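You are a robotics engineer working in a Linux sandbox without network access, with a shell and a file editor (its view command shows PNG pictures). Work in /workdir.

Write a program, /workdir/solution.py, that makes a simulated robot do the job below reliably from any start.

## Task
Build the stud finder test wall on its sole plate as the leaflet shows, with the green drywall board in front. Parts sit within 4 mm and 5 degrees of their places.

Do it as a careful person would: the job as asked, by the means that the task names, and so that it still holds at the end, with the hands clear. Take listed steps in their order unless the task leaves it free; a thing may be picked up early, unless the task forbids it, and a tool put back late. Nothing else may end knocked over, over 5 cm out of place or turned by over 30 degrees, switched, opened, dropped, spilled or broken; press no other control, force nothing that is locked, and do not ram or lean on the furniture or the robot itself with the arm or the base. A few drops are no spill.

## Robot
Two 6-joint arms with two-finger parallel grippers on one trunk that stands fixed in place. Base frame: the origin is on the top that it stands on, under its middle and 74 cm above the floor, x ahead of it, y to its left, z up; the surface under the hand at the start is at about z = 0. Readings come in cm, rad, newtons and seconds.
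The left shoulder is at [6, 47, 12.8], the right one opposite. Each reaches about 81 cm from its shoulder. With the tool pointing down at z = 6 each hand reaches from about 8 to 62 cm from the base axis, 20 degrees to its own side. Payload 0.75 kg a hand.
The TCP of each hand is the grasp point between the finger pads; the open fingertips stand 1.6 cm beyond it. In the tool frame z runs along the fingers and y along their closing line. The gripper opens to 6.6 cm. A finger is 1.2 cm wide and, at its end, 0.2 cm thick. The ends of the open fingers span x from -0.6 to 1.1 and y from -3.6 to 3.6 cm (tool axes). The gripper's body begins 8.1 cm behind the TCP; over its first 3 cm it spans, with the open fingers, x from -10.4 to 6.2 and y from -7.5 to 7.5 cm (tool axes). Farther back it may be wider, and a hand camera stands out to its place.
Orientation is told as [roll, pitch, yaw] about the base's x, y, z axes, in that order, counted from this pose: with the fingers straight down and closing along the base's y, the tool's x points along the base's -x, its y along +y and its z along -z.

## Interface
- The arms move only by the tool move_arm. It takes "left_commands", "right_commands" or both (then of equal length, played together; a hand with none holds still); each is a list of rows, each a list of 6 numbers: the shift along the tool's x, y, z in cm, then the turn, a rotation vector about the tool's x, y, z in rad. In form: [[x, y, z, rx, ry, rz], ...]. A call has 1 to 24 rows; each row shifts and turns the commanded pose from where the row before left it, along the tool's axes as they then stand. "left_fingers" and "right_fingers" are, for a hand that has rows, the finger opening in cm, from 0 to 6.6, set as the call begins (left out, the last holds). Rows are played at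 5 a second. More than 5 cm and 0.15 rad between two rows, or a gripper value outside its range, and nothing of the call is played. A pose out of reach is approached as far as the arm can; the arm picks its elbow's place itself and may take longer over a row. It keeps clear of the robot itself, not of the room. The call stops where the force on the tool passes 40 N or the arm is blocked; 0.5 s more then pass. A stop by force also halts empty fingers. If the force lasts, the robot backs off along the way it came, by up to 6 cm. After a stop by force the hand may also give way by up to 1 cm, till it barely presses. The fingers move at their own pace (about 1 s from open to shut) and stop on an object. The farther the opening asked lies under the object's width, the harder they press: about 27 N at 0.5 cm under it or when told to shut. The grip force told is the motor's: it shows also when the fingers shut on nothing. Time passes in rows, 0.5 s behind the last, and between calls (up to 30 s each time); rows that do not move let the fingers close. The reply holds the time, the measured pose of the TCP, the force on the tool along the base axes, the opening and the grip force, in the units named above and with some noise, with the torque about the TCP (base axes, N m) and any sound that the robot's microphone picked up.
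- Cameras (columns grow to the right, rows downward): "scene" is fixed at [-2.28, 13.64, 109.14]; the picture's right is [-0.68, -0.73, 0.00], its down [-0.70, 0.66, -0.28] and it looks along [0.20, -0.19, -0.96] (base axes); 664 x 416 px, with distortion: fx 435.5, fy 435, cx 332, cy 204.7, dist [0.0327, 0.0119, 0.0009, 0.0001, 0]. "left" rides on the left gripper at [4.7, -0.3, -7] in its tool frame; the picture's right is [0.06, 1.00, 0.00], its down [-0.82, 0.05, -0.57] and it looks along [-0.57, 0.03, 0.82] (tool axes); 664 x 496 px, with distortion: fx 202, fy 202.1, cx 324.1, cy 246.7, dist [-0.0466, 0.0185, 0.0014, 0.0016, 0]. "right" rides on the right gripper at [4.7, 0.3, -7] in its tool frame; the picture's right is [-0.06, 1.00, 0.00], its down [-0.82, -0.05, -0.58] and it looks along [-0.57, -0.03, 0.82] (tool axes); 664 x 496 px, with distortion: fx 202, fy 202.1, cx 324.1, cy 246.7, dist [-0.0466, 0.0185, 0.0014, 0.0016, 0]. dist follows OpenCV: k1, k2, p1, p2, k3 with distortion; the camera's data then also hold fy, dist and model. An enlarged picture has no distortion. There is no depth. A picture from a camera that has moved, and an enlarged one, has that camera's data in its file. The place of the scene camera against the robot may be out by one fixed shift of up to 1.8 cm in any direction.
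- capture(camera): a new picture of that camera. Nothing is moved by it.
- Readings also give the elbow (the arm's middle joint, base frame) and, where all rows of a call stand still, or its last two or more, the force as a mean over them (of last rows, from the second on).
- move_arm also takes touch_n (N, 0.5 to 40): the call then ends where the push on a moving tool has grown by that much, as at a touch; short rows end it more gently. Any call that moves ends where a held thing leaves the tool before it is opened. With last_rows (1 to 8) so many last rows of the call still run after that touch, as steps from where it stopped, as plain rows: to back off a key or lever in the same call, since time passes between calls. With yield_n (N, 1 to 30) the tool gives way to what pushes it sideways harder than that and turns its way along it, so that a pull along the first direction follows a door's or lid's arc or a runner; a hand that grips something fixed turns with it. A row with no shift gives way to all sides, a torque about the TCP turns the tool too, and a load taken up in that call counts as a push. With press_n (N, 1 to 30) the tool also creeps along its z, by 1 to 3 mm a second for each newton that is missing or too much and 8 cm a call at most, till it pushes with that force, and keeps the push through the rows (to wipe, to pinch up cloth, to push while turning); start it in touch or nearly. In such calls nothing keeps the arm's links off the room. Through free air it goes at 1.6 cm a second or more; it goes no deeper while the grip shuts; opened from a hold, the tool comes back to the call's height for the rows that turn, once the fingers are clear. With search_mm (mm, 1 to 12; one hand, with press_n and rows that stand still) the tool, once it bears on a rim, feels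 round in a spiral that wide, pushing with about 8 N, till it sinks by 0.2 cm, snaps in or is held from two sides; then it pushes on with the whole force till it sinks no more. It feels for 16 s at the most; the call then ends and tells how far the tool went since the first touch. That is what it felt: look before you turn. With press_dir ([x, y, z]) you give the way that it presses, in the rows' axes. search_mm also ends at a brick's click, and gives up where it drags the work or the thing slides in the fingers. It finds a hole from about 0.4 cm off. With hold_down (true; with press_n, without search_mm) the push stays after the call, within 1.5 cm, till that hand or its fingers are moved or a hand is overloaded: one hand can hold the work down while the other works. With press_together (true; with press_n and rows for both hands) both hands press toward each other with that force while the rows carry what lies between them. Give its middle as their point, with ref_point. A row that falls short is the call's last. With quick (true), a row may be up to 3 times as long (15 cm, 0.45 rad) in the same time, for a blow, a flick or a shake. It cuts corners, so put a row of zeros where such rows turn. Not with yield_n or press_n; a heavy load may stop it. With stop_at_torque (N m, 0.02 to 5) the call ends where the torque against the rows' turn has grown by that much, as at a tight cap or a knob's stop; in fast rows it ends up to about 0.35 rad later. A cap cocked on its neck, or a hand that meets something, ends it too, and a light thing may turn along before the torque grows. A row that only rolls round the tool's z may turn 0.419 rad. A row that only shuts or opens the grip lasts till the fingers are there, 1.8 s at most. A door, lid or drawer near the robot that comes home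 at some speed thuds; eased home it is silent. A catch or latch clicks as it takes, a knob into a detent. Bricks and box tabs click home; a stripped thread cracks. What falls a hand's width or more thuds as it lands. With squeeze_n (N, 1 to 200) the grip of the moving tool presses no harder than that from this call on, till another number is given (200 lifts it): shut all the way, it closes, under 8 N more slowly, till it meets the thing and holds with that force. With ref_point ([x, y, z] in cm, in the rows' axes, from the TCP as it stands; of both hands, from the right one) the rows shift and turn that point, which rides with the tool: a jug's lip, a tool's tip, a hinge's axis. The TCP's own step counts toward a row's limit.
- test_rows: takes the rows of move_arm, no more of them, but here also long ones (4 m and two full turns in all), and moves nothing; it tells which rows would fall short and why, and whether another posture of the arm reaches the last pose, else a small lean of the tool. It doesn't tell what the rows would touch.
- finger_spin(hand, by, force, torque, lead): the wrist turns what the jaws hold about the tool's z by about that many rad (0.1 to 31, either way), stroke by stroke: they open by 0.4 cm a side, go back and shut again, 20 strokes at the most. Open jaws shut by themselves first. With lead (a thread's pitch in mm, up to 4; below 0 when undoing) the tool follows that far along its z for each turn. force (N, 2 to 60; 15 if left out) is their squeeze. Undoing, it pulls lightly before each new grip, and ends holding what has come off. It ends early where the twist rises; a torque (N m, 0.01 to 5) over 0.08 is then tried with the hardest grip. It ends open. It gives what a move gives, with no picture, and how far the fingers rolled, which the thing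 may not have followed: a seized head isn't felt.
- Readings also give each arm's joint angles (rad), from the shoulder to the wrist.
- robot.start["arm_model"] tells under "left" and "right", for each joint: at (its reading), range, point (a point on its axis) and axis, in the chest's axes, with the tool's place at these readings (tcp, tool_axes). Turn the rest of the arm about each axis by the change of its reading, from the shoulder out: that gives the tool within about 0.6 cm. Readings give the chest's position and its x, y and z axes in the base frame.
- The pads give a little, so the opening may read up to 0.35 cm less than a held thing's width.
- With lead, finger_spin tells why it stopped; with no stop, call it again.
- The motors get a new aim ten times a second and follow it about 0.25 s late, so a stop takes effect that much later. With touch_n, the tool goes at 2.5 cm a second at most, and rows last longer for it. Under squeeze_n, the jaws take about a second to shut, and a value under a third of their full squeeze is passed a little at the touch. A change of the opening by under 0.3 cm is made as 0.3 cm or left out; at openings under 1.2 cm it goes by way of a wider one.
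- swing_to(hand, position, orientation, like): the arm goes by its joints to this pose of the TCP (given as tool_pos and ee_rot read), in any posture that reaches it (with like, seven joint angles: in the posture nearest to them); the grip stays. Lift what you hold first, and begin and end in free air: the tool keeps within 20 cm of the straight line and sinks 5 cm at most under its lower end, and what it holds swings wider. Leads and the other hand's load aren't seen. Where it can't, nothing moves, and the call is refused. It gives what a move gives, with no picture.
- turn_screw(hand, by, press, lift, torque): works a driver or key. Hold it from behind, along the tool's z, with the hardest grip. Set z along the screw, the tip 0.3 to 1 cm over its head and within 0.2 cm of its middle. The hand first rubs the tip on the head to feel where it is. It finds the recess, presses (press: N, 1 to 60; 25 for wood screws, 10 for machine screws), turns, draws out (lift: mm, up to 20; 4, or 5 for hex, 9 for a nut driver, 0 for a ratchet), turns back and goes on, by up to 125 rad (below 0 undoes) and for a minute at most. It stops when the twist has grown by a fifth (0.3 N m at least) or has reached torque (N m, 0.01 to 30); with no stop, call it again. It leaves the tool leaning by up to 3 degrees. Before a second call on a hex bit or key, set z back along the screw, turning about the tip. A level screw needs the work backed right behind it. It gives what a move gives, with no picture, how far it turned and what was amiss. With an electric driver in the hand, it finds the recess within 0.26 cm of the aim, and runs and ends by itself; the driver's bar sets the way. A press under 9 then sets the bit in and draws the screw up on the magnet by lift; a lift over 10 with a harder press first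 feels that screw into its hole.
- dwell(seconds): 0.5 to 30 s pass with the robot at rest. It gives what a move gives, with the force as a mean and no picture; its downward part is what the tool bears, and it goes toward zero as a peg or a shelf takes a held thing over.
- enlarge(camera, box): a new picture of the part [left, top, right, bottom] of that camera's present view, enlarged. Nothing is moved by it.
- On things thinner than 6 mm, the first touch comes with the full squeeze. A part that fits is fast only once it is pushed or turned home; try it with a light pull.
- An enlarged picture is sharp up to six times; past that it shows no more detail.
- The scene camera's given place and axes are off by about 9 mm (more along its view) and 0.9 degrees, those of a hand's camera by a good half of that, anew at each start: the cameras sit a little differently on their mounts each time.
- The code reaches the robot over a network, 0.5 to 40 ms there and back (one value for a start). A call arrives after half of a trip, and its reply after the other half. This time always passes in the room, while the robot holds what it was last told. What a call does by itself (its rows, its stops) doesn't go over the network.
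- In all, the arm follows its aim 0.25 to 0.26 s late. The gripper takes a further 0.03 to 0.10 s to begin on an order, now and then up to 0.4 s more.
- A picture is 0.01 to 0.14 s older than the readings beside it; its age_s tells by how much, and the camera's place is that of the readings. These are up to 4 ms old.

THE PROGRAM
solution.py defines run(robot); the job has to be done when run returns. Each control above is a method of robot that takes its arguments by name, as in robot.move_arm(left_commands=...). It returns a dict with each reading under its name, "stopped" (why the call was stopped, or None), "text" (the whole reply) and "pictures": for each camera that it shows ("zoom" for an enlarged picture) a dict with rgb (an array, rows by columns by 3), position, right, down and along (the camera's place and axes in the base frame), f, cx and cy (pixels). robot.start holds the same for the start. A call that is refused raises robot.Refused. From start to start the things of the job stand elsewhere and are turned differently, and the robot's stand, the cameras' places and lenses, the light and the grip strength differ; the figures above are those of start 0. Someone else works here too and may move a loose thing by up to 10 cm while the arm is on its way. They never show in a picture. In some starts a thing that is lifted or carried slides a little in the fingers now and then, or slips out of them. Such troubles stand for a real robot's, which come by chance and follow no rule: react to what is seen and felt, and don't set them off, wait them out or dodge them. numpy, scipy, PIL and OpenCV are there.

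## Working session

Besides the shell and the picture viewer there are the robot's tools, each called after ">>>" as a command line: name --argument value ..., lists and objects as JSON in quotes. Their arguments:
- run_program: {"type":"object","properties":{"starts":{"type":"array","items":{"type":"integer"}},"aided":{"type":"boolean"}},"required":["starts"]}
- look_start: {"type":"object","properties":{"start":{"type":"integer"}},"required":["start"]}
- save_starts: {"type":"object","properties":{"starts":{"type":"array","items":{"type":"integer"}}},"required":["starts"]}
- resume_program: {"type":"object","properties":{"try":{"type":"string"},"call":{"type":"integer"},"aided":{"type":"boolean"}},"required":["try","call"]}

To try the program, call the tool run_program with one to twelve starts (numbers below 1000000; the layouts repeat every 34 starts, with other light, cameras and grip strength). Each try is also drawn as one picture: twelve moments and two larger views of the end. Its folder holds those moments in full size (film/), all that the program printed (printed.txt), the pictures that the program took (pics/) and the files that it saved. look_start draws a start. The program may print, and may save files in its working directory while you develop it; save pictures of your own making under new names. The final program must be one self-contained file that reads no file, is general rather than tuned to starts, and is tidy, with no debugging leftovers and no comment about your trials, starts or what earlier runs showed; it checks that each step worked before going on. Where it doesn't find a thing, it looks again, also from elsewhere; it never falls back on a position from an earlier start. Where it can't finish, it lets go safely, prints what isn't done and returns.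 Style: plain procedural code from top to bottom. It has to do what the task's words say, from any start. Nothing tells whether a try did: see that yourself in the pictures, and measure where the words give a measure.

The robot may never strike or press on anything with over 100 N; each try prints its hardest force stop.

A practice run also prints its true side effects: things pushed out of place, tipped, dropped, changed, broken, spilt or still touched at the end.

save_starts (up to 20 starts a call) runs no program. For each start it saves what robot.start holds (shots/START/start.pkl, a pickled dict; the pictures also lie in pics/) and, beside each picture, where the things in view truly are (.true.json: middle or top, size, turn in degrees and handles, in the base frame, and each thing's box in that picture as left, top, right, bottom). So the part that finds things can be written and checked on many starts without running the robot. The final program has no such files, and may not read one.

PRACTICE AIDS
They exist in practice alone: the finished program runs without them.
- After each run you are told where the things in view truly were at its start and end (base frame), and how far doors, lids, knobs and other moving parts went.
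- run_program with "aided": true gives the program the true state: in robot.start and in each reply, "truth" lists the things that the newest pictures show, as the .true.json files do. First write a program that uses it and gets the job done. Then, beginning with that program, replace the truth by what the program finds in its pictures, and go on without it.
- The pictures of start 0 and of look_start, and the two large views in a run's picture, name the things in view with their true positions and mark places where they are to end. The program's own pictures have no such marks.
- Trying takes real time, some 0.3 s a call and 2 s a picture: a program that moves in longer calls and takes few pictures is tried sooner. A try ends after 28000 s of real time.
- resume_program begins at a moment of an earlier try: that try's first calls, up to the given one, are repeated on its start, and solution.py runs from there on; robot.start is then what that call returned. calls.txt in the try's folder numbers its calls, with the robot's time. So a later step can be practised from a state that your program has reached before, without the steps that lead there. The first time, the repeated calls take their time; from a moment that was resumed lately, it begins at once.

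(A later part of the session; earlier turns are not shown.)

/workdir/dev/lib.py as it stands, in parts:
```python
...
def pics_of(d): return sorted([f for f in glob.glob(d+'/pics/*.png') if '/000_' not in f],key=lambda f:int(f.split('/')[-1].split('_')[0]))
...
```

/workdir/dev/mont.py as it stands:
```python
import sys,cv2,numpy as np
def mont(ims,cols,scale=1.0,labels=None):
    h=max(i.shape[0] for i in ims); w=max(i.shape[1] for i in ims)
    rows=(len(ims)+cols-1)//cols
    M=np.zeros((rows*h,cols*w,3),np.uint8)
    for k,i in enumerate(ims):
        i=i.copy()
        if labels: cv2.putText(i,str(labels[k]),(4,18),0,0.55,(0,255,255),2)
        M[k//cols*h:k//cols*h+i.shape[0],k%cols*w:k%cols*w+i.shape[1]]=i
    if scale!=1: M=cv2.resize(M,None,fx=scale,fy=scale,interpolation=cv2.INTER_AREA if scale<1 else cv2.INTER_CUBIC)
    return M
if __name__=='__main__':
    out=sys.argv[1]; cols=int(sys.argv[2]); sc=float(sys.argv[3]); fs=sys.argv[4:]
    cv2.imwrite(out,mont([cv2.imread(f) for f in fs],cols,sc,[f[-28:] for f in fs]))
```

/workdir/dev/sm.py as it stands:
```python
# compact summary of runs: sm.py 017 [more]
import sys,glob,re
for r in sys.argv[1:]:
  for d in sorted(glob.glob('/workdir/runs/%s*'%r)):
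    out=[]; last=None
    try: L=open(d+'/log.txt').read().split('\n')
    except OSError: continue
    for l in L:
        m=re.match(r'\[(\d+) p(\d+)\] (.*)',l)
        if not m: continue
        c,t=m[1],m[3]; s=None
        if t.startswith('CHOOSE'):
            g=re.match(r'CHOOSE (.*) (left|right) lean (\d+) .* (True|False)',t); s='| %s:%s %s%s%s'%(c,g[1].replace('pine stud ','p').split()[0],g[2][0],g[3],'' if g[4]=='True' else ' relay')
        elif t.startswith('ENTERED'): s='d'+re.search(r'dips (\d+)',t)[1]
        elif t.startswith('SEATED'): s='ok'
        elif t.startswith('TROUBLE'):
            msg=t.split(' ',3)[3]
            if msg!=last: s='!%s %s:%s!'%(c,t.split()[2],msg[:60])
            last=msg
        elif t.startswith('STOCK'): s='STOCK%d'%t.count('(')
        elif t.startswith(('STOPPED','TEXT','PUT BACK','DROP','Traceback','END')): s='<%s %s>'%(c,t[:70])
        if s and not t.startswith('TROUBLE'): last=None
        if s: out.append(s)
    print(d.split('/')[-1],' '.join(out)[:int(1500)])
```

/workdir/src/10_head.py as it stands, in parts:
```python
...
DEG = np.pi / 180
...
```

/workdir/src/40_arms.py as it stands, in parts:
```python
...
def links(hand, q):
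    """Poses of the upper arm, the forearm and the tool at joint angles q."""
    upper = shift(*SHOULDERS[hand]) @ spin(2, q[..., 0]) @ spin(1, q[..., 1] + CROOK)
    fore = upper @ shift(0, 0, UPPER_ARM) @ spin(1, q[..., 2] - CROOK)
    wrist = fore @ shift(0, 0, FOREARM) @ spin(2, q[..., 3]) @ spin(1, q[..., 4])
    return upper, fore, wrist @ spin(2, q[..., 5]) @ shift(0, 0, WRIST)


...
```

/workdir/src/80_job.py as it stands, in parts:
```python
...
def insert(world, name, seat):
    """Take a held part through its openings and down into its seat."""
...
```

```bash
cd /workdir && sed -i 's/\[:int(1500)\]/[:2600]/' dev/sm.py && python dev/sm.py 020; ls runs/020_start21 2>/dev/null; free -m
```

```text
020_start15 STOCK10 | 35:p1 r36 d1 ok | 84:p2 l0 <94 DROP pine stud 2 from 13.0> <95 TEXT heard: thud> !96 pick:forced drop! STOCK9 | 123:p2 l0 d3 ok | 187:steel l20 d1 ok | 230:top l20 d1 ok | 276:copper r20 d1 d2 ok | 359:white r10 <370 DROP white pipe from 13.0> <371 TEXT heard: thud> !372 pick:forced drop! STOCK5 | 399:white r48 relay !405 sight:the white pipe is no longer where it was! STOCK5 | 434:white r48 relay !440 sight:the white pipe is no longer where it was! STOCK5 | 469:white r48 relay !476 sight:the white pipe is no longer where it was! STOCK5 | 505:white r60 relay <512 STOPPED move_arm stopped in row 8 (right hand): the force on the tool > !512 play:the right arm was stopped: stopped in row 8 (right hand): th! STOCK5 | 542:white r60 relay <549 STOPPED move_arm stopped in row 8 (right hand): the force on the tool > !549 play:the right arm was stopped: stopped in row 8 (right hand): th! STOCK5 | 579:white r48 relay !585 sight:the white pipe is no longer where it was! STOCK5 | 614:white r60 relay <621 STOPPED move_arm stopped in row 9 (right hand): the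 force on the tool > !621 play:the right arm was stopped: stopped in row 9 (right hand): th! | 628:blue r10 d1 d2 ok | 711:plywood r0 d1 ok | 758:drywall r0 d1 ok <797 END t=2176>
020_start17 STOCK10 | 34:p1 l28 d1 ok | 87:p2 l0 <97 DROP pine stud 2 from 15.0> <98 TEXT heard: thud> !99 pick:forced drop! STOCK9 | 126:p2 l0 d1 ok | 168:steel l10 d1 ok | 212:top l20 d7 ok | 270:copper r36 <283 DROP copper pipe from 4.5> !285 pick:forced drop! STOCK6 | 314:copper r36 d7 d1 ok | 413:white r20 d4 d1 ok | 506:blue r20 <518 DROP blue conduit from 4.1> !520 pick:forced drop! STOCK4 | 548:blue r20 d1 d1 ok | 621:plywood r20 d4 ok | 682:drywall r10 d1 ok <726 END t=1996>
020_start19 STOCK10 | 37:p1 l36 d1 ok | 88:p2 l0 d1 ok | 137:steel l20 <151 DROP steel stud from 10.4> <152 TEXT heard: thud> !153 pick:forced drop! STOCK8 | 181:steel l48 !367 watch:the steel stud is not where it should be! !560 enter:the steel stud does not go in! <560 PUT BACK steel stud> STOCK8 | 607:steel l60 !614 sight:the steel stud is no longer where it was! STOCK8 | 643:steel l60 !650 sight:the steel stud is no longer where it was! STOCK8 | 701:steel l48 d1 ok | 762:top l20 <966 STOPPED move_arm stopped in row 6 (left hand): the held thing left the> !966 play:the top plate slipped out of the fingers! STOCK7 ok | 998:copper r28 d1 d1 ok | 1086:white r20 <1099 DROP white pipe from 12.9> <1100 TEXT heard: thud> !1101 pick:forced drop! STOCK5 | 1129:white r20 d2 d1 ok | 1243:blue r10 d1 d1 ok | 1330:plywood r10 d1 ok | 1387:drywall r0 d1 ok <1434 END t=3301>
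020_start20 STOCK10 | 36:p1 l36 <48 DROP pine stud 1 from 12.4> <49 TEXT heard: thud> !50 pick:forced drop! STOCK10 | 77:p1 l120 relay | 109:p1 l36 d2 ok | 157:p2 l0 d4 ok | 206:steel l20 <218 DROP steel stud from 5.3> !220 pick:forced drop! STOCK8 !266 choose:no way to bring the steel stud to its place! STOCK8 !308 choose:no way to bring the steel stud to its place! STOCK7 STOCK7 STOCK8 !470 choose:no way to bring the steel stud to its place! STOCK7 STOCK8 !572 choose:no way to bring the steel stud to its place! <572 END t=2718>
020_start21 STOCK10 | 37:p2 l0 relay | 69:p2 r0 d1 ok | 110:p1 l0 <122 DROP pine stud 1 from 12.9> <123 TEXT heard: thud> !124 pick:forced drop! STOCK8 STOCK9 | 233:p1 r48 !236 sight:the pine stud 1 is no longer where it was! STOCK9 | 303:p1 l60 !310 sight:the pine stud 1 is no longer where it was!
020_start22 STOCK10 | 37:p2 l36 <52 DROP pine stud 2 from 4.2> !54 pick:forced drop! STOCK10 | 83:p2 l10 relay | 117:p2 r0 d1 ok | 159:p1 l0 d4 ok | 207:steel l20 d1 ok | 262:top l20 d1 ok | 307:copper r28 <319 DROP copper pipe from 11.1> <320 TEXT heard: thud> !321 pick:forced drop! STOCK6 | 348:copper r28 d6 d1 ok | 503:white r20 d2 d1 ok | 573:blue r10 <584 DROP blue conduit from 7.4> !586 pick:forced drop! STOCK4 | 635:blue r12 !637 sight:the blue conduit is no longer where it was! STOCK3 STOCK3 STOCK3 STOCK3 STOCK3 STOCK4 | 1003:blue r12 !1006 sight:the blue conduit is no longer where it was! | 1011:plywood r0 d4 ok | 1092:drywall r0 d1 ok <1138 END t=3571>
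log.txt
pics
printed.txt
snap
solution.py
               total        used        free      shared  buff/cache   available
Mem:            3984         352        3481          13         381        3631
Swap:              0           0           0
```

```bash
cd /workdir && ls runs/020_start15/film | head -20; python - <<'X'
import sys; sys.path.insert(0,'dev')
from lib import *
ims=[]
for d in ('020_start15','020_start22','020_start20'):
    f=sorted(glob.glob('runs/%s/film/*'%d)); ims.append(cv2.imread(f[-1])); print(f[-1],ims[-1].shape)
f=pics_of('runs/020_start21'); ims.append(cv2.imread(f[-1]))
cv2.imwrite('/tmp/m1.png',mont([cv2.resize(i,(800,560)) for i in ims],2,1))
X
grep -E "STOCK|sight|CHOOSE|DROP" runs/020_start21/log.txt | tail -12 | cut -c1-330
```

```text
00_0s.png
01_37s.png
02_99s.png
03_157s.png
04_221s.png
05_331s.png
06_522s.png
07_721s.png
08_938s.png
09_1100s.png
10_1292s.png
11_1481s.png
runs/020_start15/film/11_1481s.png (400, 640, 3)
runs/020_start22/film/11_2504s.png (400, 640, 3)
runs/020_start20/film/11_1450s.png (400, 640, 3)
[112 p31]  sight moved [ 0.03 -0.19  0.08] m 98/110 | true [26.8 15.8  6.7] est-true [ 0.45 -0.03 -0.03] tilt 0
[115 p32]  sight moved [ 0.01 -0.01 -0.01] m 100/107 | true [26.8 15.8  6.7] est-true [ 0.46 -0.01 -0.03] tilt 0
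[117 p33]  sight moved [-0.   -0.02 -0.04] m 91/106 | true [26.8 15.8  6.7] est-true [ 0.44 -0.04 -0.03] tilt 0
[122 p33] DROP pine stud 1 from 12.9
[187 p61] STOCK {'leaflet': (53.8, 15.1, 1.2, 0.0), 'top plate': (19.7, 24.7, 0.9, 0.0), 'drywall board': (41.5, -33.4, 7.3, 0.0), 'plywood board': (47.5, -32.5, 7.3, 0.0), 'copper pipe': (19.6, -16.9, 8.5, 0.0), 'blue conduit': (14.8, -29.0, 8.4, 0.0), 'white pipe': (17.2, -23.0, 8.5, 0.0), 'steel stud': (33.4, 37.0, 5.7, 0.0)}
[229 p81] STOCK {'leaflet': (53.7, 15.0, 1.2, 0.0), 'top plate': (19.7, 24.7, 0.9, 0.0), 'drywall board': (41.5, -33.4, 7.3, 0.0), 'plywood board': (47.5, -32.6, 7.3, 0.0), 'copper pipe': (19.6, -16.9, 8.5, 0.0), 'blue conduit': (14.7, -29.0, 8.5, 0.0), 'white pipe': (17.2, -23.0, 8.5, 0.0), 'steel stud': (33.4, 37.0, 5.7, 0.0),
[233 p81] CHOOSE pine stud 1 right lean 48 pad [0.  0.  6.3] to [31.93  8.    1.2 ] True t=782
[236 p82] TROUBLE in sight the pine stud 1 is no longer where it was
[299 p110] STOCK {'leaflet': (53.7, 15.0, 1.2, 0.0), 'top plate': (19.7, 24.7, 0.9, 0.0), 'drywall board': (41.5, -33.4, 7.3, 0.0), 'plywood board': (47.5, -32.5, 7.3, 0.0), 'copper pipe': (19.6, -16.9, 8.5, 0.0), 'blue conduit': (14.8, -29.0, 8.5, 0.0), 'white pipe': (17.2, -23.0, 8.5, 0.0), 'steel stud': (33.4, 37.0, 5.7, 0.0)
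[303 p110] CHOOSE pine stud 1 left lean 60 pad [0.  0.  6.3] to [31.93  8.    1.2 ] True t=1087
[305 p111]  sight moved [-0.35 -0.3  -0.24] m 25/44 | true [27.3 13.1  4.3] est-true [ 0.91 -0.42 -2.39] tilt 67
[310 p112] TROUBLE in sight the pine stud 1 is no longer where it was
```

View /tmp/m1.png

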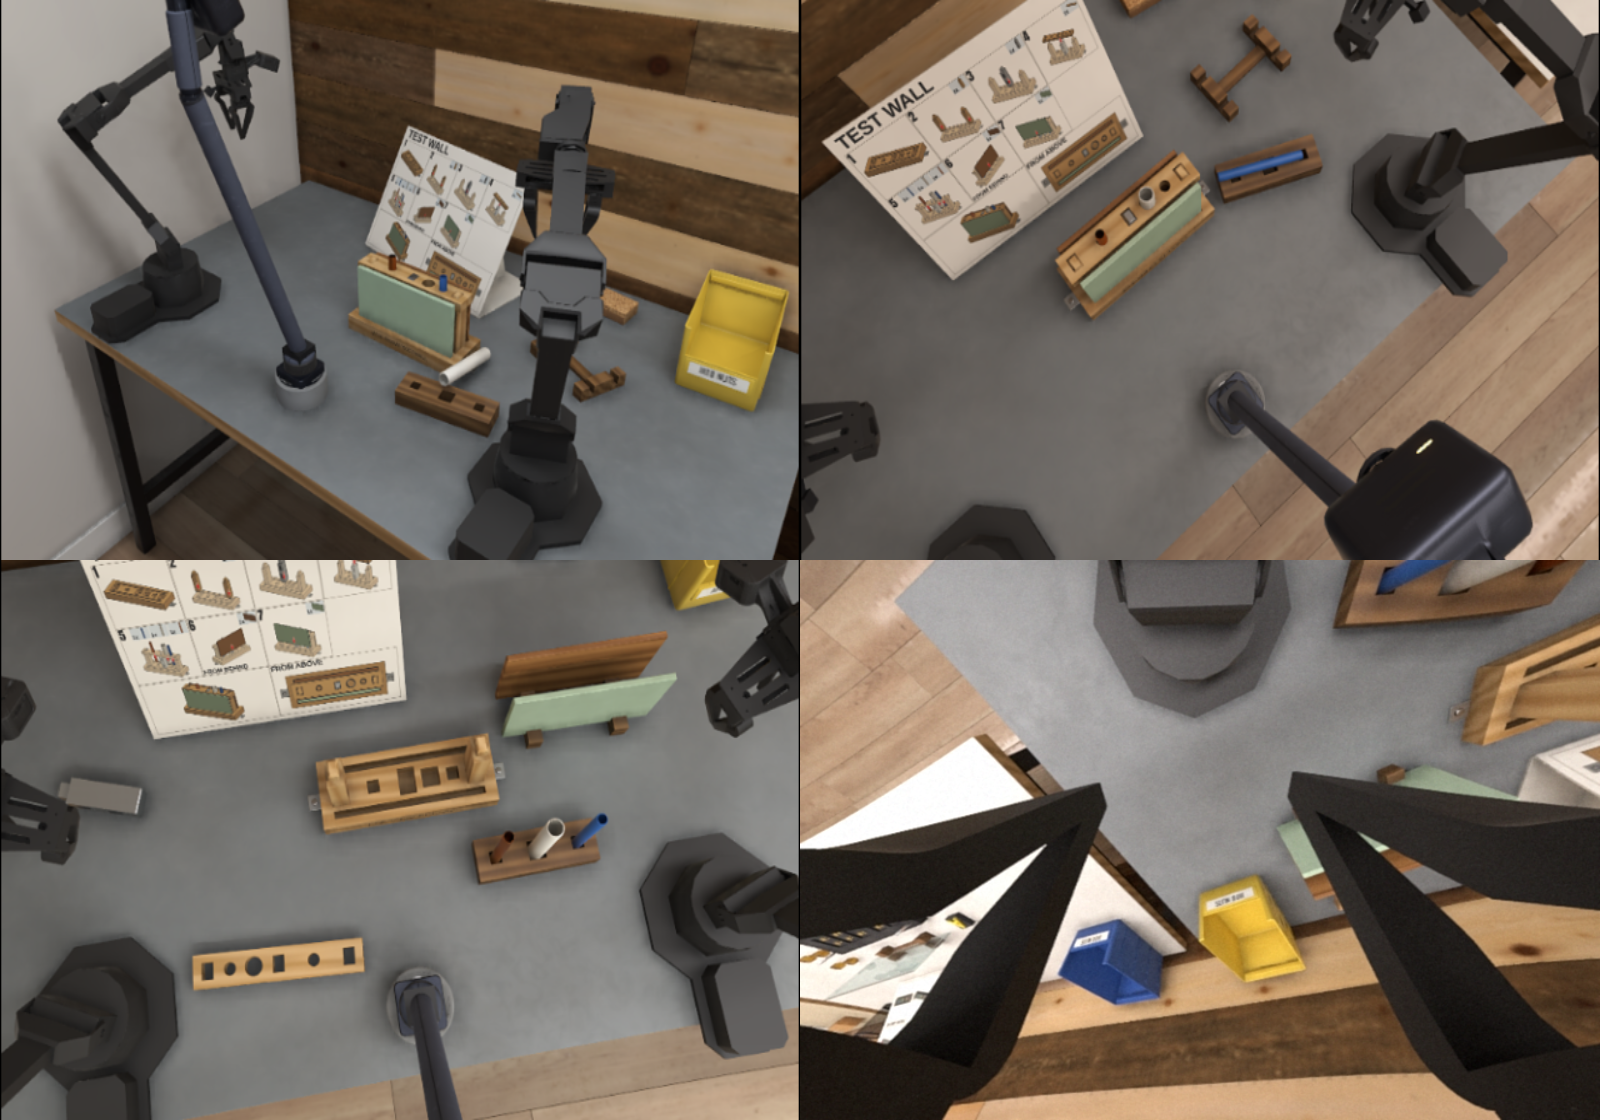

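```bash
cd /workdir && awk '/^\[(18[0-9]|19[0-9]|2[0-5][0-9]) /' runs/020_start19/log.txt | cut -c1-200 | head -48; echo; awk '/^\[(76[0-9]|7[7-9][0-9]|80[0-9]|81[0-9]|95[0-9]|96[0-9]) /' runs/020_start19/log.txt | cut -c1-200 | head -50
```

```text
[181 p53] CHOOSE steel stud left lean 48 pad [0.  0.  6.3] to [30.27 -2.89  1.2 ] True t=483
[184 p54]  sight moved [ 0.39  0.07 -0.32] m 19/21 | true [31.6 26.5  1.9] est-true [-0.61  0.2  -0.03] tilt 90
[189 p55]  sight moved [ 0.01 -0.    0.04] m 39/49 | true [31.6 26.5  1.9] est-true [-0.59  0.19 -0.03] tilt 90
[191 p56]  sight moved [ 0.23  0.03 -0.23] m 44/81 | true [31.6 26.5  1.9] est-true [-0.28  0.19 -0.03] tilt 90
[195 p56] PICK opening 2.55
[199 p57]  watch*1 foot [-0.18 -0.45 18.52] lean [-0.4   1.86] yaw -0.1 m 30/52 sole 62/62 dgrip [ 0.7   0.01 -0.54] [-0.1 -1.5 -0.1] | true [30.6 -2.8 24.5] est-true [-0.57  0.13  1.86] tilt 180
[203 p57]  post right eye-work [14.34  9.25 23.52]
[205 p59]  watch*2 foot [-0.12 -0.15  4.  ] lean [ 0.5  -1.56] yaw -0.2 m 117/176 sole 275/283 dgrip [-0.06 -0.   -0.06] [0.  1.3 0.2] | true [30.7 -2.9 10. ] est-true [-0.77  0.07  1.85] tilt 178
[206 p59]  steer 3.10 (1) foot [ 0.06 -0.09  3.12] lean [-0.1  -0.01] yaw -0.2 Fz -1
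[208 p61]  watch 2 foot [ 0.07 -0.08  3.11] lean [-0.18 -0.15] yaw -0.1 m 110/177 sole 243/243 dgrip [-0.02  0.01  0.02] [-0.   0.1 -0. ] | true [30.9 -3.1  9.1] est-true [-0.73  0.16  1.86] tilt 180
[209 p61]  steer 2.49 (1) foot [ 0.08 -0.05  2.46] lean [-0.02  0.07] yaw 0.2 Fz 0
[211 p63]  watch 2 foot [ 0.11 -0.05  2.48] lean [-0.04 -0.03] yaw 0.1 m 117/177 sole 245/248 dgrip [0.01 0.01 0.  ] [-0.   0.1 -0. ] | true [30.9 -3.1  8.5] est-true [-0.68  0.11  1.83] tilt 180
[211 p63]  steer 2.49 (0) foot [ 0.11 -0.05  2.48] lean [-0.04 -0.03] yaw 0.1 Fz 0
[212 p63]  dip 1.30 (1) foot [0.   0.07 1.87] lean [ 0.78 -0.26] yaw 0.4 Fz 5
[213 p63]  dip 1.57 (1) foot [0.07 0.08 1.86] lean [ 1.04 -0.25] yaw 0.5 Fz 6
[214 p63]  dip 2.58 (1) foot [0.06 0.1  1.9 ] lean [ 0.67 -0.02] yaw 0.5 Fz -3
[215 p63]  dip 2.57 (1) foot [0.21 0.12 2.63] lean [-0.19 -0.24] yaw 0.4 Fz -4
[217 p65]  watch 2 foot [0.19 0.09 2.62] lean [-0.15 -0.09] yaw 0.5 m 105/177 sole 245/245 dgrip [-0.02 -0.    0.01] [ 0.1 -0.1  0. ] | true [31.1 -3.2  8.7] est-true [-0.75  0.14  1.77] tilt 180
[221 p65]  steer 2.49 (4) foot [ 0.14 -0.03  2.44] lean [0.25 0.03] yaw 0.2 Fz -0
[222 p65]  dip 1.28 (1) foot [ 0.19 -0.04  1.86] lean [0.58 0.02] yaw 0.2 Fz 3
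[223 p65]  dip 1.56 (1) foot [ 0.18 -0.03  1.87] lean [ 0.7  -0.15] yaw 0.4 Fz 6
[224 p65]  dip 2.57 (1) foot [ 0.13 -0.11  1.9 ] lean [0.78 0.14] yaw 0.4 Fz -4
[225 p65]  dip 2.57 (1) foot [ 0.28 -0.13  2.61] lean [0.02 0.04] yaw 0.2 Fz -4
[227 p67]  watch 2 foot [ 0.28 -0.09  2.6 ] lean [0.02 0.01] yaw 0.2 m 107/176 sole 245/245 dgrip [-0.    0.    0.01] [ 0. -0. -0.] | true [30.9 -3.3  8.6] est-true [-0.72  0.13  1.85] tilt 180
[234 p67]  steer 2.49 (7) foot [0.07 0.05 2.43] lean [0.08 0.13] yaw 0.4 Fz -1
[235 p67]  dip 1.26 (1) foot [ 0.07 -0.05  1.86] lean [ 0.94 -0.11] yaw 0.4 Fz 3
[236 p67]  dip 1.56 (1) foot [ 0.08 -0.05  1.86] lean [ 0.97 -0.11] yaw 0.2 Fz 6
[237 p67]  dip 2.58 (1) foot [ 0.27 -0.18  2.14] lean [0.41 0.25] yaw -0.2 Fz -3
[238 p67]  dip 2.57 (1) foot [ 0.19 -0.15  2.27] lean [0.41 0.14] yaw 0.1 Fz -4
[240 p69]  watch 2 foot [ 0.17 -0.17  2.26] lean [0.4  0.12] yaw 0.2 m 104/176 sole 238/239 dgrip [-0.01  0.   -0.  ] [ 0.1  0.  -0.1] | true [30.8 -3.2  8.3] est-true [-0.68  0.09  1.81] tilt 179
[246 p69]  steer 2.49 (6) foot [0.04 0.01 2.58] lean [0.24 0.02] yaw 0.3 Fz -3
[247 p69]  dip 1.24 (1) foot [-0.01 -0.05  1.83] lean [1.02 0.11] yaw 0.1 Fz 2
[248 p69]  dip 1.53 (1) foot [-0.02 -0.04  1.83] lean [ 1.31 -0.18] yaw 0.1 Fz 4
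[249 p69]  dip 2.59 (1) foot [ 0.07 -0.14  2.14] lean [0.75 0.18] yaw 0.0 Fz -2
[250 p69]  dip 2.57 (1) foot [ 0.02 -0.16  2.29] lean [0.75 0.3 ] yaw 0.0 Fz -5
[252 p71]  watch 2 foot [ 0.02 -0.16  2.29] lean [0.83 0.45] yaw -0.1 m 107/176 sole 245/247 dgrip [-0.    0.02  0.02] [ 0.  -0.2  0.1] | true [30.9 -3.1  8.3] est-true [-0.74  0.09  1.84] tilt 179
[254 p71]  steer 2.49 (2) foot [0.03 0.02 2.51] lean [0.35 0.4 ] yaw 0.4 Fz -4
[255 p71]  dip 1.22 (1) foot [0.01 0.03 1.85] lean [0.57 0.45] yaw 0.6 Fz 4
[256 p71]  dip 1.55 (1) foot [0.02 0.03 1.84] lean [0.72 0.28] yaw 0.4 Fz 6
[257 p71]  dip 2.58 (1) foot [-0.02  0.11  1.95] lean [0.72 0.17] yaw 0.7 Fz -4
[258 p71]  dip 2.57 (1) foot [0.19 0.03 2.56] lean [-0.14  0.35] yaw 0.7 Fz -4

[762 p199] CHOOSE top plate left lean 20 pad [0.   0.   1.15] to [30.27 -2.89 12.5 ] True t=2121
[764 p200]  sight moved [-0.02 -0.04 -0.02] m 133/133 | true [20.  26.9  0.9] est-true [-1.33 -0.04 -0.04] tilt 0
[769 p201]  sight moved [-0.06 -0.   -0.05] m 151/156 | true [20.  26.9  0.9] est-true [-1.35 -0.03 -0.04] tilt 0
[773 p202]  sight moved [-0.04  0.03 -0.01] m 150/159 | true [20.  26.9  0.9] est-true [-1.32 -0.05 -0.04] tilt 0
[781 p202] PICK opening 4.52
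[783 p203]  watch*1 foot [-0.02  0.54  6.84] lean [-9.5  0.2] yaw -0.1 m 142/151 sole 0/0 dgrip [-0.    0.02 -0.02] [ 0.1 -9.7  0.2] | true [31.5 -2.9 20.2] est-true [-0.7   0.19  0.03] tilt 10
[786 p203]  post right eye-work [ 23.08 -13.16  22.81]
[788 p205]  watch*2 foot [ 0.21 -0.03  4.97] lean [-0.02 -0.72] yaw -0.2 m 331/338 sole 186/186 dgrip [ 0. -0.  0.] [-0.3  0.  -0. ] | true [30.9 -3.3 18.4] est-true [-0.67  0.21 -0.03] tilt 1
[793 p205]  steer 3.10 (5) foot [0.18 0.17 4.58] lean [-0.59 -0.41] yaw -0.2 Fz 2
[795 p207]  watch 2 foot [0.17 0.2  4.54] lean [-0.48 -0.53] yaw -0.2 m 330/338 sole 189/190 dgrip [-0.  0. -0.] [-0.1  0.   0. ] | true [31.1 -3.3 18. ] est-true [-0.64  0.26 -0.06] tilt 1
[809 p207]  steer 2.51 (14) foot [0.03 0.13 3.74] lean [-0.16 -0.3 ] yaw 0.1 Fz -3
[811 p209]  watch 2 foot [-0.    0.16  3.08] lean [-0.21 -0.17] yaw 0.3 m 331/346 sole 181/181 dgrip [0.07 0.   0.64] [ 0.1 -0.2 -0.1] | true [31.1 -3.1 16.6] est-true [-0.68  0.22 -0.12] tilt 0
[956 p225]  steer 2.50 (14) foot [0.17 0.02 4.35] lean [-1.42 -1.11] yaw -0.3 Fz 3
[958 p227]  watch 2 foot [0.16 0.01 4.08] lean [-1.46 -1.07] yaw -0.3 m 343/359 sole 191/191 dgrip [ 0.05 -0.    0.24] [ 0.  -0.1  0. ] | true [30.9 -3.3 17.6] est-true [-0.64  0.27 -0.12] tilt 2
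[966 p227] STOPPED move_arm stopped in row 6 (left hand): the held thing left the tool; the commanded pose is now the measured one
[966 p227] TROUBLE in play the top plate slipped out of the fingers
[966 p227] TROUBLE in steer the top plate slipped out of the fingers
[966 p227] TROUBLE in enter the top plate slipped out of the fingers
```

```bash
cd /workdir && grep -E "STOCK|TEST" runs/020_start20/log.txt | sed -n 3,9p | sed 's/.leaflet.*white pipe//' | cut -c1-250; ls runs/020_start20/snap | tail -12
```

```text
[266 p82] STOCK {': (18.2, -20.7, 8.5, 0.0), 'steel stud': (46.1, 29.8, 1.3, 0.8)}
[308 p102] STOCK {': (18.2, -20.7, 8.5, 0.0), 'plywood board': (42.0, -31.4, 7.3, 1.2), 'steel stud': (45.3, 29.8, 1.9, 0.8)}
[368 p130] STOCK {': (18.2, -20.7, 8.5, 0.0)}
[428 p158] STOCK {': (18.2, -20.7, 8.5, 0.0), 'plywood board': (42.0, -31.4, 7.3, 1.1)}
[470 p178] STOCK {': (18.2, -20.7, 8.5, 0.0), 'plywood board': (42.0, -31.4, 7.2, 1.2), 'steel stud': (46.1, 29.8, 1.3, 0.9)}
[530 p206] STOCK {': (18.2, -20.7, 8.5, 0.0), 'plywood board': (42.0, -31.4, 7.2, 1.2)}
[572 p226] STOCK {': (18.2, -20.7, 8.5, 0.0), 'steel stud': (45.3, 29.8, 1.9, 0.8)}
0198_watch.pkl
0202_part.pkl
0207_sight.pkl
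0210_sight.pkl
0213_sight.pkl
0223_stock.pkl
0266_stock.pkl
0308_stock.pkl
0368_stock.pkl
0428_stock.pkl
0470_stock.pkl
0530_stock.pkl
```

```bash
cd /workdir && awk '/^\[(81[0-9]|8[2-9][0-9]|9[0-5][0-9]) /' runs/020_start19/log.txt | cut -c1-170 | head -30; cd dev; python - <<'X'
from lib import *
M=pickle.load(open('/workdir/runs/020_start19/moves.pkl','rb'))
for c,h,aims,q,pl,F in M:
    if 786<c<812: print(c,h,len(aims),'aim-q',np.round((aims[-1]-q)/DEG,2),'q',np.round(q,2),'F',F, np.round(links(h,q)[2][:3,3],1))
X
cat rw.py | head -30
```

```text
[811 p209]  watch 2 foot [-0.    0.16  3.08] lean [-0.21 -0.17] yaw 0.3 m 331/346 sole 181/181 dgrip [0.07 0.   0.64] [ 0.1 -0.2 -0.1] | true [31.1 -3.1 16.6] est-true [-
[825 p209]  steer 2.51 (14) foot [0.24 0.13 3.16] lean [-0.73 -0.44] yaw -0.1 Fz 1
[826 p209]  dip 1.30 (1) foot [0.35 0.11 2.54] lean [0.41 0.23] yaw -0.4 Fz -5
[828 p211]  watch 2 foot [0.34 0.14 2.15] lean [0.45 0.23] yaw -0.3 m 338/349 sole 180/180 dgrip [ 0.1  -0.    0.33] [ 0.   0.1 -0. ] | true [31.1 -3.4 15.6] est-true [-0
[842 p211]  steer 2.51 (14) foot [0.34 0.04 4.2 ] lean [-1.43 -0.7 ] yaw -0.3 Fz 3
[844 p213]  watch 2 foot [0.31 0.07 4.14] lean [-1.32 -0.68] yaw -0.2 m 347/356 sole 192/192 dgrip [-0.  0. -0.] [-0.  0.  0.] | true [31.  -3.4 17.6] est-true [-0.67  0.
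[858 p213]  steer 2.51 (14) foot [ 0.15 -0.    3.18] lean [-0.7  -0.17] yaw -0.1 Fz 3
[860 p215]  watch 2 foot [0.14 0.   3.16] lean [-0.63 -0.19] yaw 0.0 m 341/354 sole 181/181 dgrip [ 0. -0.  0.] [-0.  0. -0.] | true [30.9 -3.2 16.6] est-true [-0.63  0.1
[874 p215]  steer 2.51 (14) foot [ 0.13 -0.03  3.88] lean [-0.99 -0.42] yaw -0.2 Fz -0
[875 p215]  dip 1.28 (1) foot [0.4  0.12 2.58] lean [0.33 0.25] yaw -0.4 Fz 2
[877 p217]  watch 2 foot [0.39 0.16 2.52] lean [0.41 0.23] yaw -0.3 m 341/353 sole 180/180 dgrip [0. 0. 0.] [ 0. -0. -0.] | true [31.1 -3.5 16. ] est-true [-0.67  0.22 -0
[891 p217]  steer 2.50 (14) foot [0.19 0.04 4.26] lean [-1.66 -0.81] yaw -0.1 Fz 2
[893 p219]  watch 2 foot [0.15 0.06 4.23] lean [-1.56 -0.8 ] yaw -0.1 m 344/356 sole 192/192 dgrip [-0.  0. -0.] [-0.  0.  0.] | true [31.  -3.2 17.7] est-true [-0.68  0.
[907 p219]  steer 2.50 (14) foot [-0.1  -0.06  3.72] lean [-0.29 -0.18] yaw -0.1 Fz -5
[909 p221]  watch 2 foot [-0.09 -0.08  3.72] lean [-0.29 -0.26] yaw -0.1 m 341/353 sole 191/192 dgrip [ 0. -0.  0.] [-0.1 -0.   0. ] | true [30.8 -3.  17.2] est-true [-0.
[923 p221]  steer 2.50 (14) foot [0.08 0.12 3.38] lean [-0.88 -0.52] yaw -0.1 Fz 3
[924 p221]  dip 1.26 (1) foot [0.26 0.17 3.4 ] lean [-0.59 -0.36] yaw -0.1 Fz 2
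[926 p223]  watch 2 foot [0.2  0.23 3.32] lean [-0.48 -0.26] yaw -0.0 m 334/352 sole 192/192 dgrip [-0.  0.  0.] [ 0.1 -0.  -0. ] | true [31.2 -3.3 16.8] est-true [-0.7  
[940 p223]  steer 2.50 (14) foot [0.06 0.16 3.88] lean [-1.35 -0.75] yaw -0.1 Fz 2
[942 p225]  watch 2 foot [0.06 0.18 3.88] lean [-1.33 -0.84] yaw -0.0 m 345/355 sole 191/191 dgrip [-0.  0. -0.] [-0.  0.  0.] | true [31.1 -3.1 17.4] est-true [-0.66  0.
[956 p225]  steer 2.50 (14) foot [0.17 0.02 4.35] lean [-1.42 -1.11] yaw -0.3 Fz 3
[958 p227]  watch 2 foot [0.16 0.01 4.08] lean [-1.46 -1.07] yaw -0.3 m 343/359 sole 191/191 dgrip [ 0.05 -0.    0.24] [ 0.  -0.1  0. ] | true [30.9 -3.3 17.6] est-true [
789 left 10 aim-q [ 0.04 -4.1   4.27 -0.22 -2.94 -0.1 ] q [-1.09  0.71  0.64 -0.05  1.64  0.48] F [  6.7 -14.7   3.6] [31.2 -3.3 18.6]
790 left 6 aim-q [ 0.04 -3.74  3.39 -0.18 -2.26 -0.16] q [-1.09  0.7   0.66 -0.05  1.63  0.48] F [  7.6 -13.    3.5] [31.2 -3.3 18.5]
791 left 4 aim-q [ 0.04 -2.89  4.45  0.06 -3.52 -0.49] q [-1.09  0.71  0.61 -0.06  1.68  0.48] F [-4.9 10.  -4.4] [31.  -3.2 19.3]
792 left 8 aim-q [-0.03 -3.86  3.85  0.32 -2.58 -0.53] q [-1.09  0.7   0.65 -0.06  1.64  0.48] F [  7.1 -14.9   2.8] [31.2 -3.3 18.7]
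793 left 4 aim-q [ 0.02 -2.33  3.2   0.03 -2.07 -0.66] q [-1.09  0.71  0.62 -0.05  1.66  0.48] F [ 1.2 -4.4  1.9] [31.2 -3.3 19.2]
796 left 10 aim-q [-0.03 -3.84  3.74 -0.08 -2.72 -0.1 ] q [-1.09  0.68  0.71 -0.05  1.59  0.48] F [  6.7 -13.5   3.8] [31.2 -3.2 18.1]
797 left 6 aim-q [-0.11 -3.48  2.92 -0.18 -2.04  0.18] q [-1.09  0.68  0.72 -0.05  1.58  0.48] F [  6.8 -14.2   2.3] [31.2 -3.2 18. ]
798 left 4 aim-q [-0.51 -2.29  3.29 -0.06 -2.32  0.03] q [-1.09  0.68  0.69 -0.06  1.61  0.49] F [ 1.3 -1.2  1.6] [31.  -3.3 18.7]
799 left 7 aim-q [ 0.13 -3.92  3.81 -0.03 -2.66 -0.13] q [-1.09  0.68  0.71 -0.06  1.59  0.49] F [  5.9 -12.9   2.7] [31.1 -3.4 18. ]
800 left 6 aim-q [-0.   -3.86  4.13  0.05 -2.93 -0.2 ] q [-1.08  0.68  0.7  -0.06  1.6   0.49] F [  6.5 -12.1   2.4] [31.3 -3.3 18.2]
801 left 6 aim-q [-0.42 -3.39  2.81 -0.09 -1.96 -0.2 ] q [-1.09  0.67  0.72 -0.05  1.58  0.49] F [  8.5 -13.2   2.9] [31.1 -3.3 18. ]
802 left 4 aim-q [-0.38 -2.05  2.89 -0.09 -2.18 -0.28] q [-1.09  0.68  0.7  -0.05  1.6   0.49] F [ 1.  -1.2  0.5] [31.1 -3.2 18.6]
803 left 6 aim-q [-0.03 -3.49  3.49 -0.07 -2.49 -0.23] q [-1.08  0.68  0.71 -0.06  1.59  0.49] F [  6.9 -12.7   3.6] [31.3 -3.2 18.2]
804 left 6 aim-q [-0.63 -3.63  3.32  0.   -2.34 -0.2 ] q [-1.08  0.68  0.71 -0.06  1.59  0.49] F [  6.3 -12.2   2.2] [31.3 -3.2 18. ]
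805 left 4 aim-q [-0.54 -2.16  2.98  0.14 -2.44 -0.26] q [-1.09  0.69  0.69 -0.06  1.61  0.48] F [ 0.3  0.2 -0.2] [31.  -3.2 18.3]
806 left 7 aim-q [-0.46 -3.77  3.74  0.21 -2.8  -0.12] q [-1.09  0.68  0.71 -0.06  1.59  0.49] F [  7.  -13.9   1.5] [31.  -3.3 18.1]
807 left 4 aim-q [-0.02 -2.17  3.33  0.15 -2.49 -0.59] q [-1.09  0.69  0.67 -0.06  1.62  0.49] F [ 0.2 -2.4  1.6] [31.1 -3.2 18.5]
808 left 8 aim-q [-0.06 -3.88  3.51  0.13 -2.53 -0.75] q [-1.09  0.68  0.71 -0.05  1.59  0.49] F [  7.1 -13.2   4. ] [31.2 -3.3 17.9]
809 left 4 aim-q [-0.1  -2.56  3.57 -0.06 -2.9  -0.48] q [-1.09  0.69  0.67 -0.05  1.63  0.48] F [-3.5  7.6 -3.4] [31.2 -3.1 18.3]
import lib,os
from lib import *
def rewatch(f,old=False):
    w,ex=load_snap(f); S=w['things']['sole plate']['T']
    if old:
        for n,t in w['things'].items():
            if t.get('seated'):
                E=inverse(S)@t['T']; E[:2,3]*=.9895; E[2,3]=FLOOR+(SHOULDER_Z if n=='top plate' else 0); t['T']=S@E
    V=[]; R=[]; name=ex[0][0]; r0=lib.refit
    def refit(*a):
        r=r0(*a); R.append(r); t=r[1][name]; E=inverse(S@shift(*w['places'][name]))@t['T']
        print('   trial',t['matched'],t['seen'],merit(*r[1].values()),E[:3,3],E[:2,2]/DEG); return r
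    lib.refit=refit; t0=time.time()
    try: lib.watch(w,*ex[0],**(dict(afresh=True) if old else ex[1]))
    except Trouble as e: print(e)
    lib.refit=r0; print('%.1fs'%(time.time()-t0))
    v,wall=[r for r in R if np.allclose(r[1][name]["T"],w["things"][name]["T"])][-1] if not os.environ.get("BEST") else max(R,key=lambda r:merit(*r[1].values()))
    return w,v,wall
if __name__=='__main__':
    ims=[]
    for a in sys.argv[2:]:
        w,vs,T=rewatch(glob.glob('/workdir/runs/%s/snap/%04d_watch.pkl'%(sys.argv[1],int(a)))[0],sys.argv[1].startswith('012'))
        print({k:(int(t['matched']),t['seen']) for k,t in T.items()})
        ims+=[overlay(v,list(T.values()),1.5) for v in vs]
    cv2.imwrite('/tmp/m1.png',mont(ims,2,1/1.3))
```

```bash
cd /workdir/dev; python rw.py 020_start19 793 842 2>&1 | tail -3; ls ../runs/020_start19/film; grep -n "^789 \|^800 \|^950 " ../runs/020_start19/calls.txt
```

```text
   trial 347 356 713.0 [0.31 0.07 4.14] [-1.32 -0.69]
1.2s
{'sole plate': (192, 192), 'pine stud 1': (71, 77), 'pine stud 2': (51, 58), 'top plate': (347, 356), 'steel stud': (63, 63)}
00_0s.png
01_79s.png
02_134s.png
03_216s.png
04_363s.png
05_562s.png
06_905s.png
07_1135s.png
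08_1401s.png
09_1723s.png
10_2117s.png
11_2515s.png
789:789 1355.8 s move_arm
800:800 1376.8 s move_arm
950:950 1648.2 s move_arm
```

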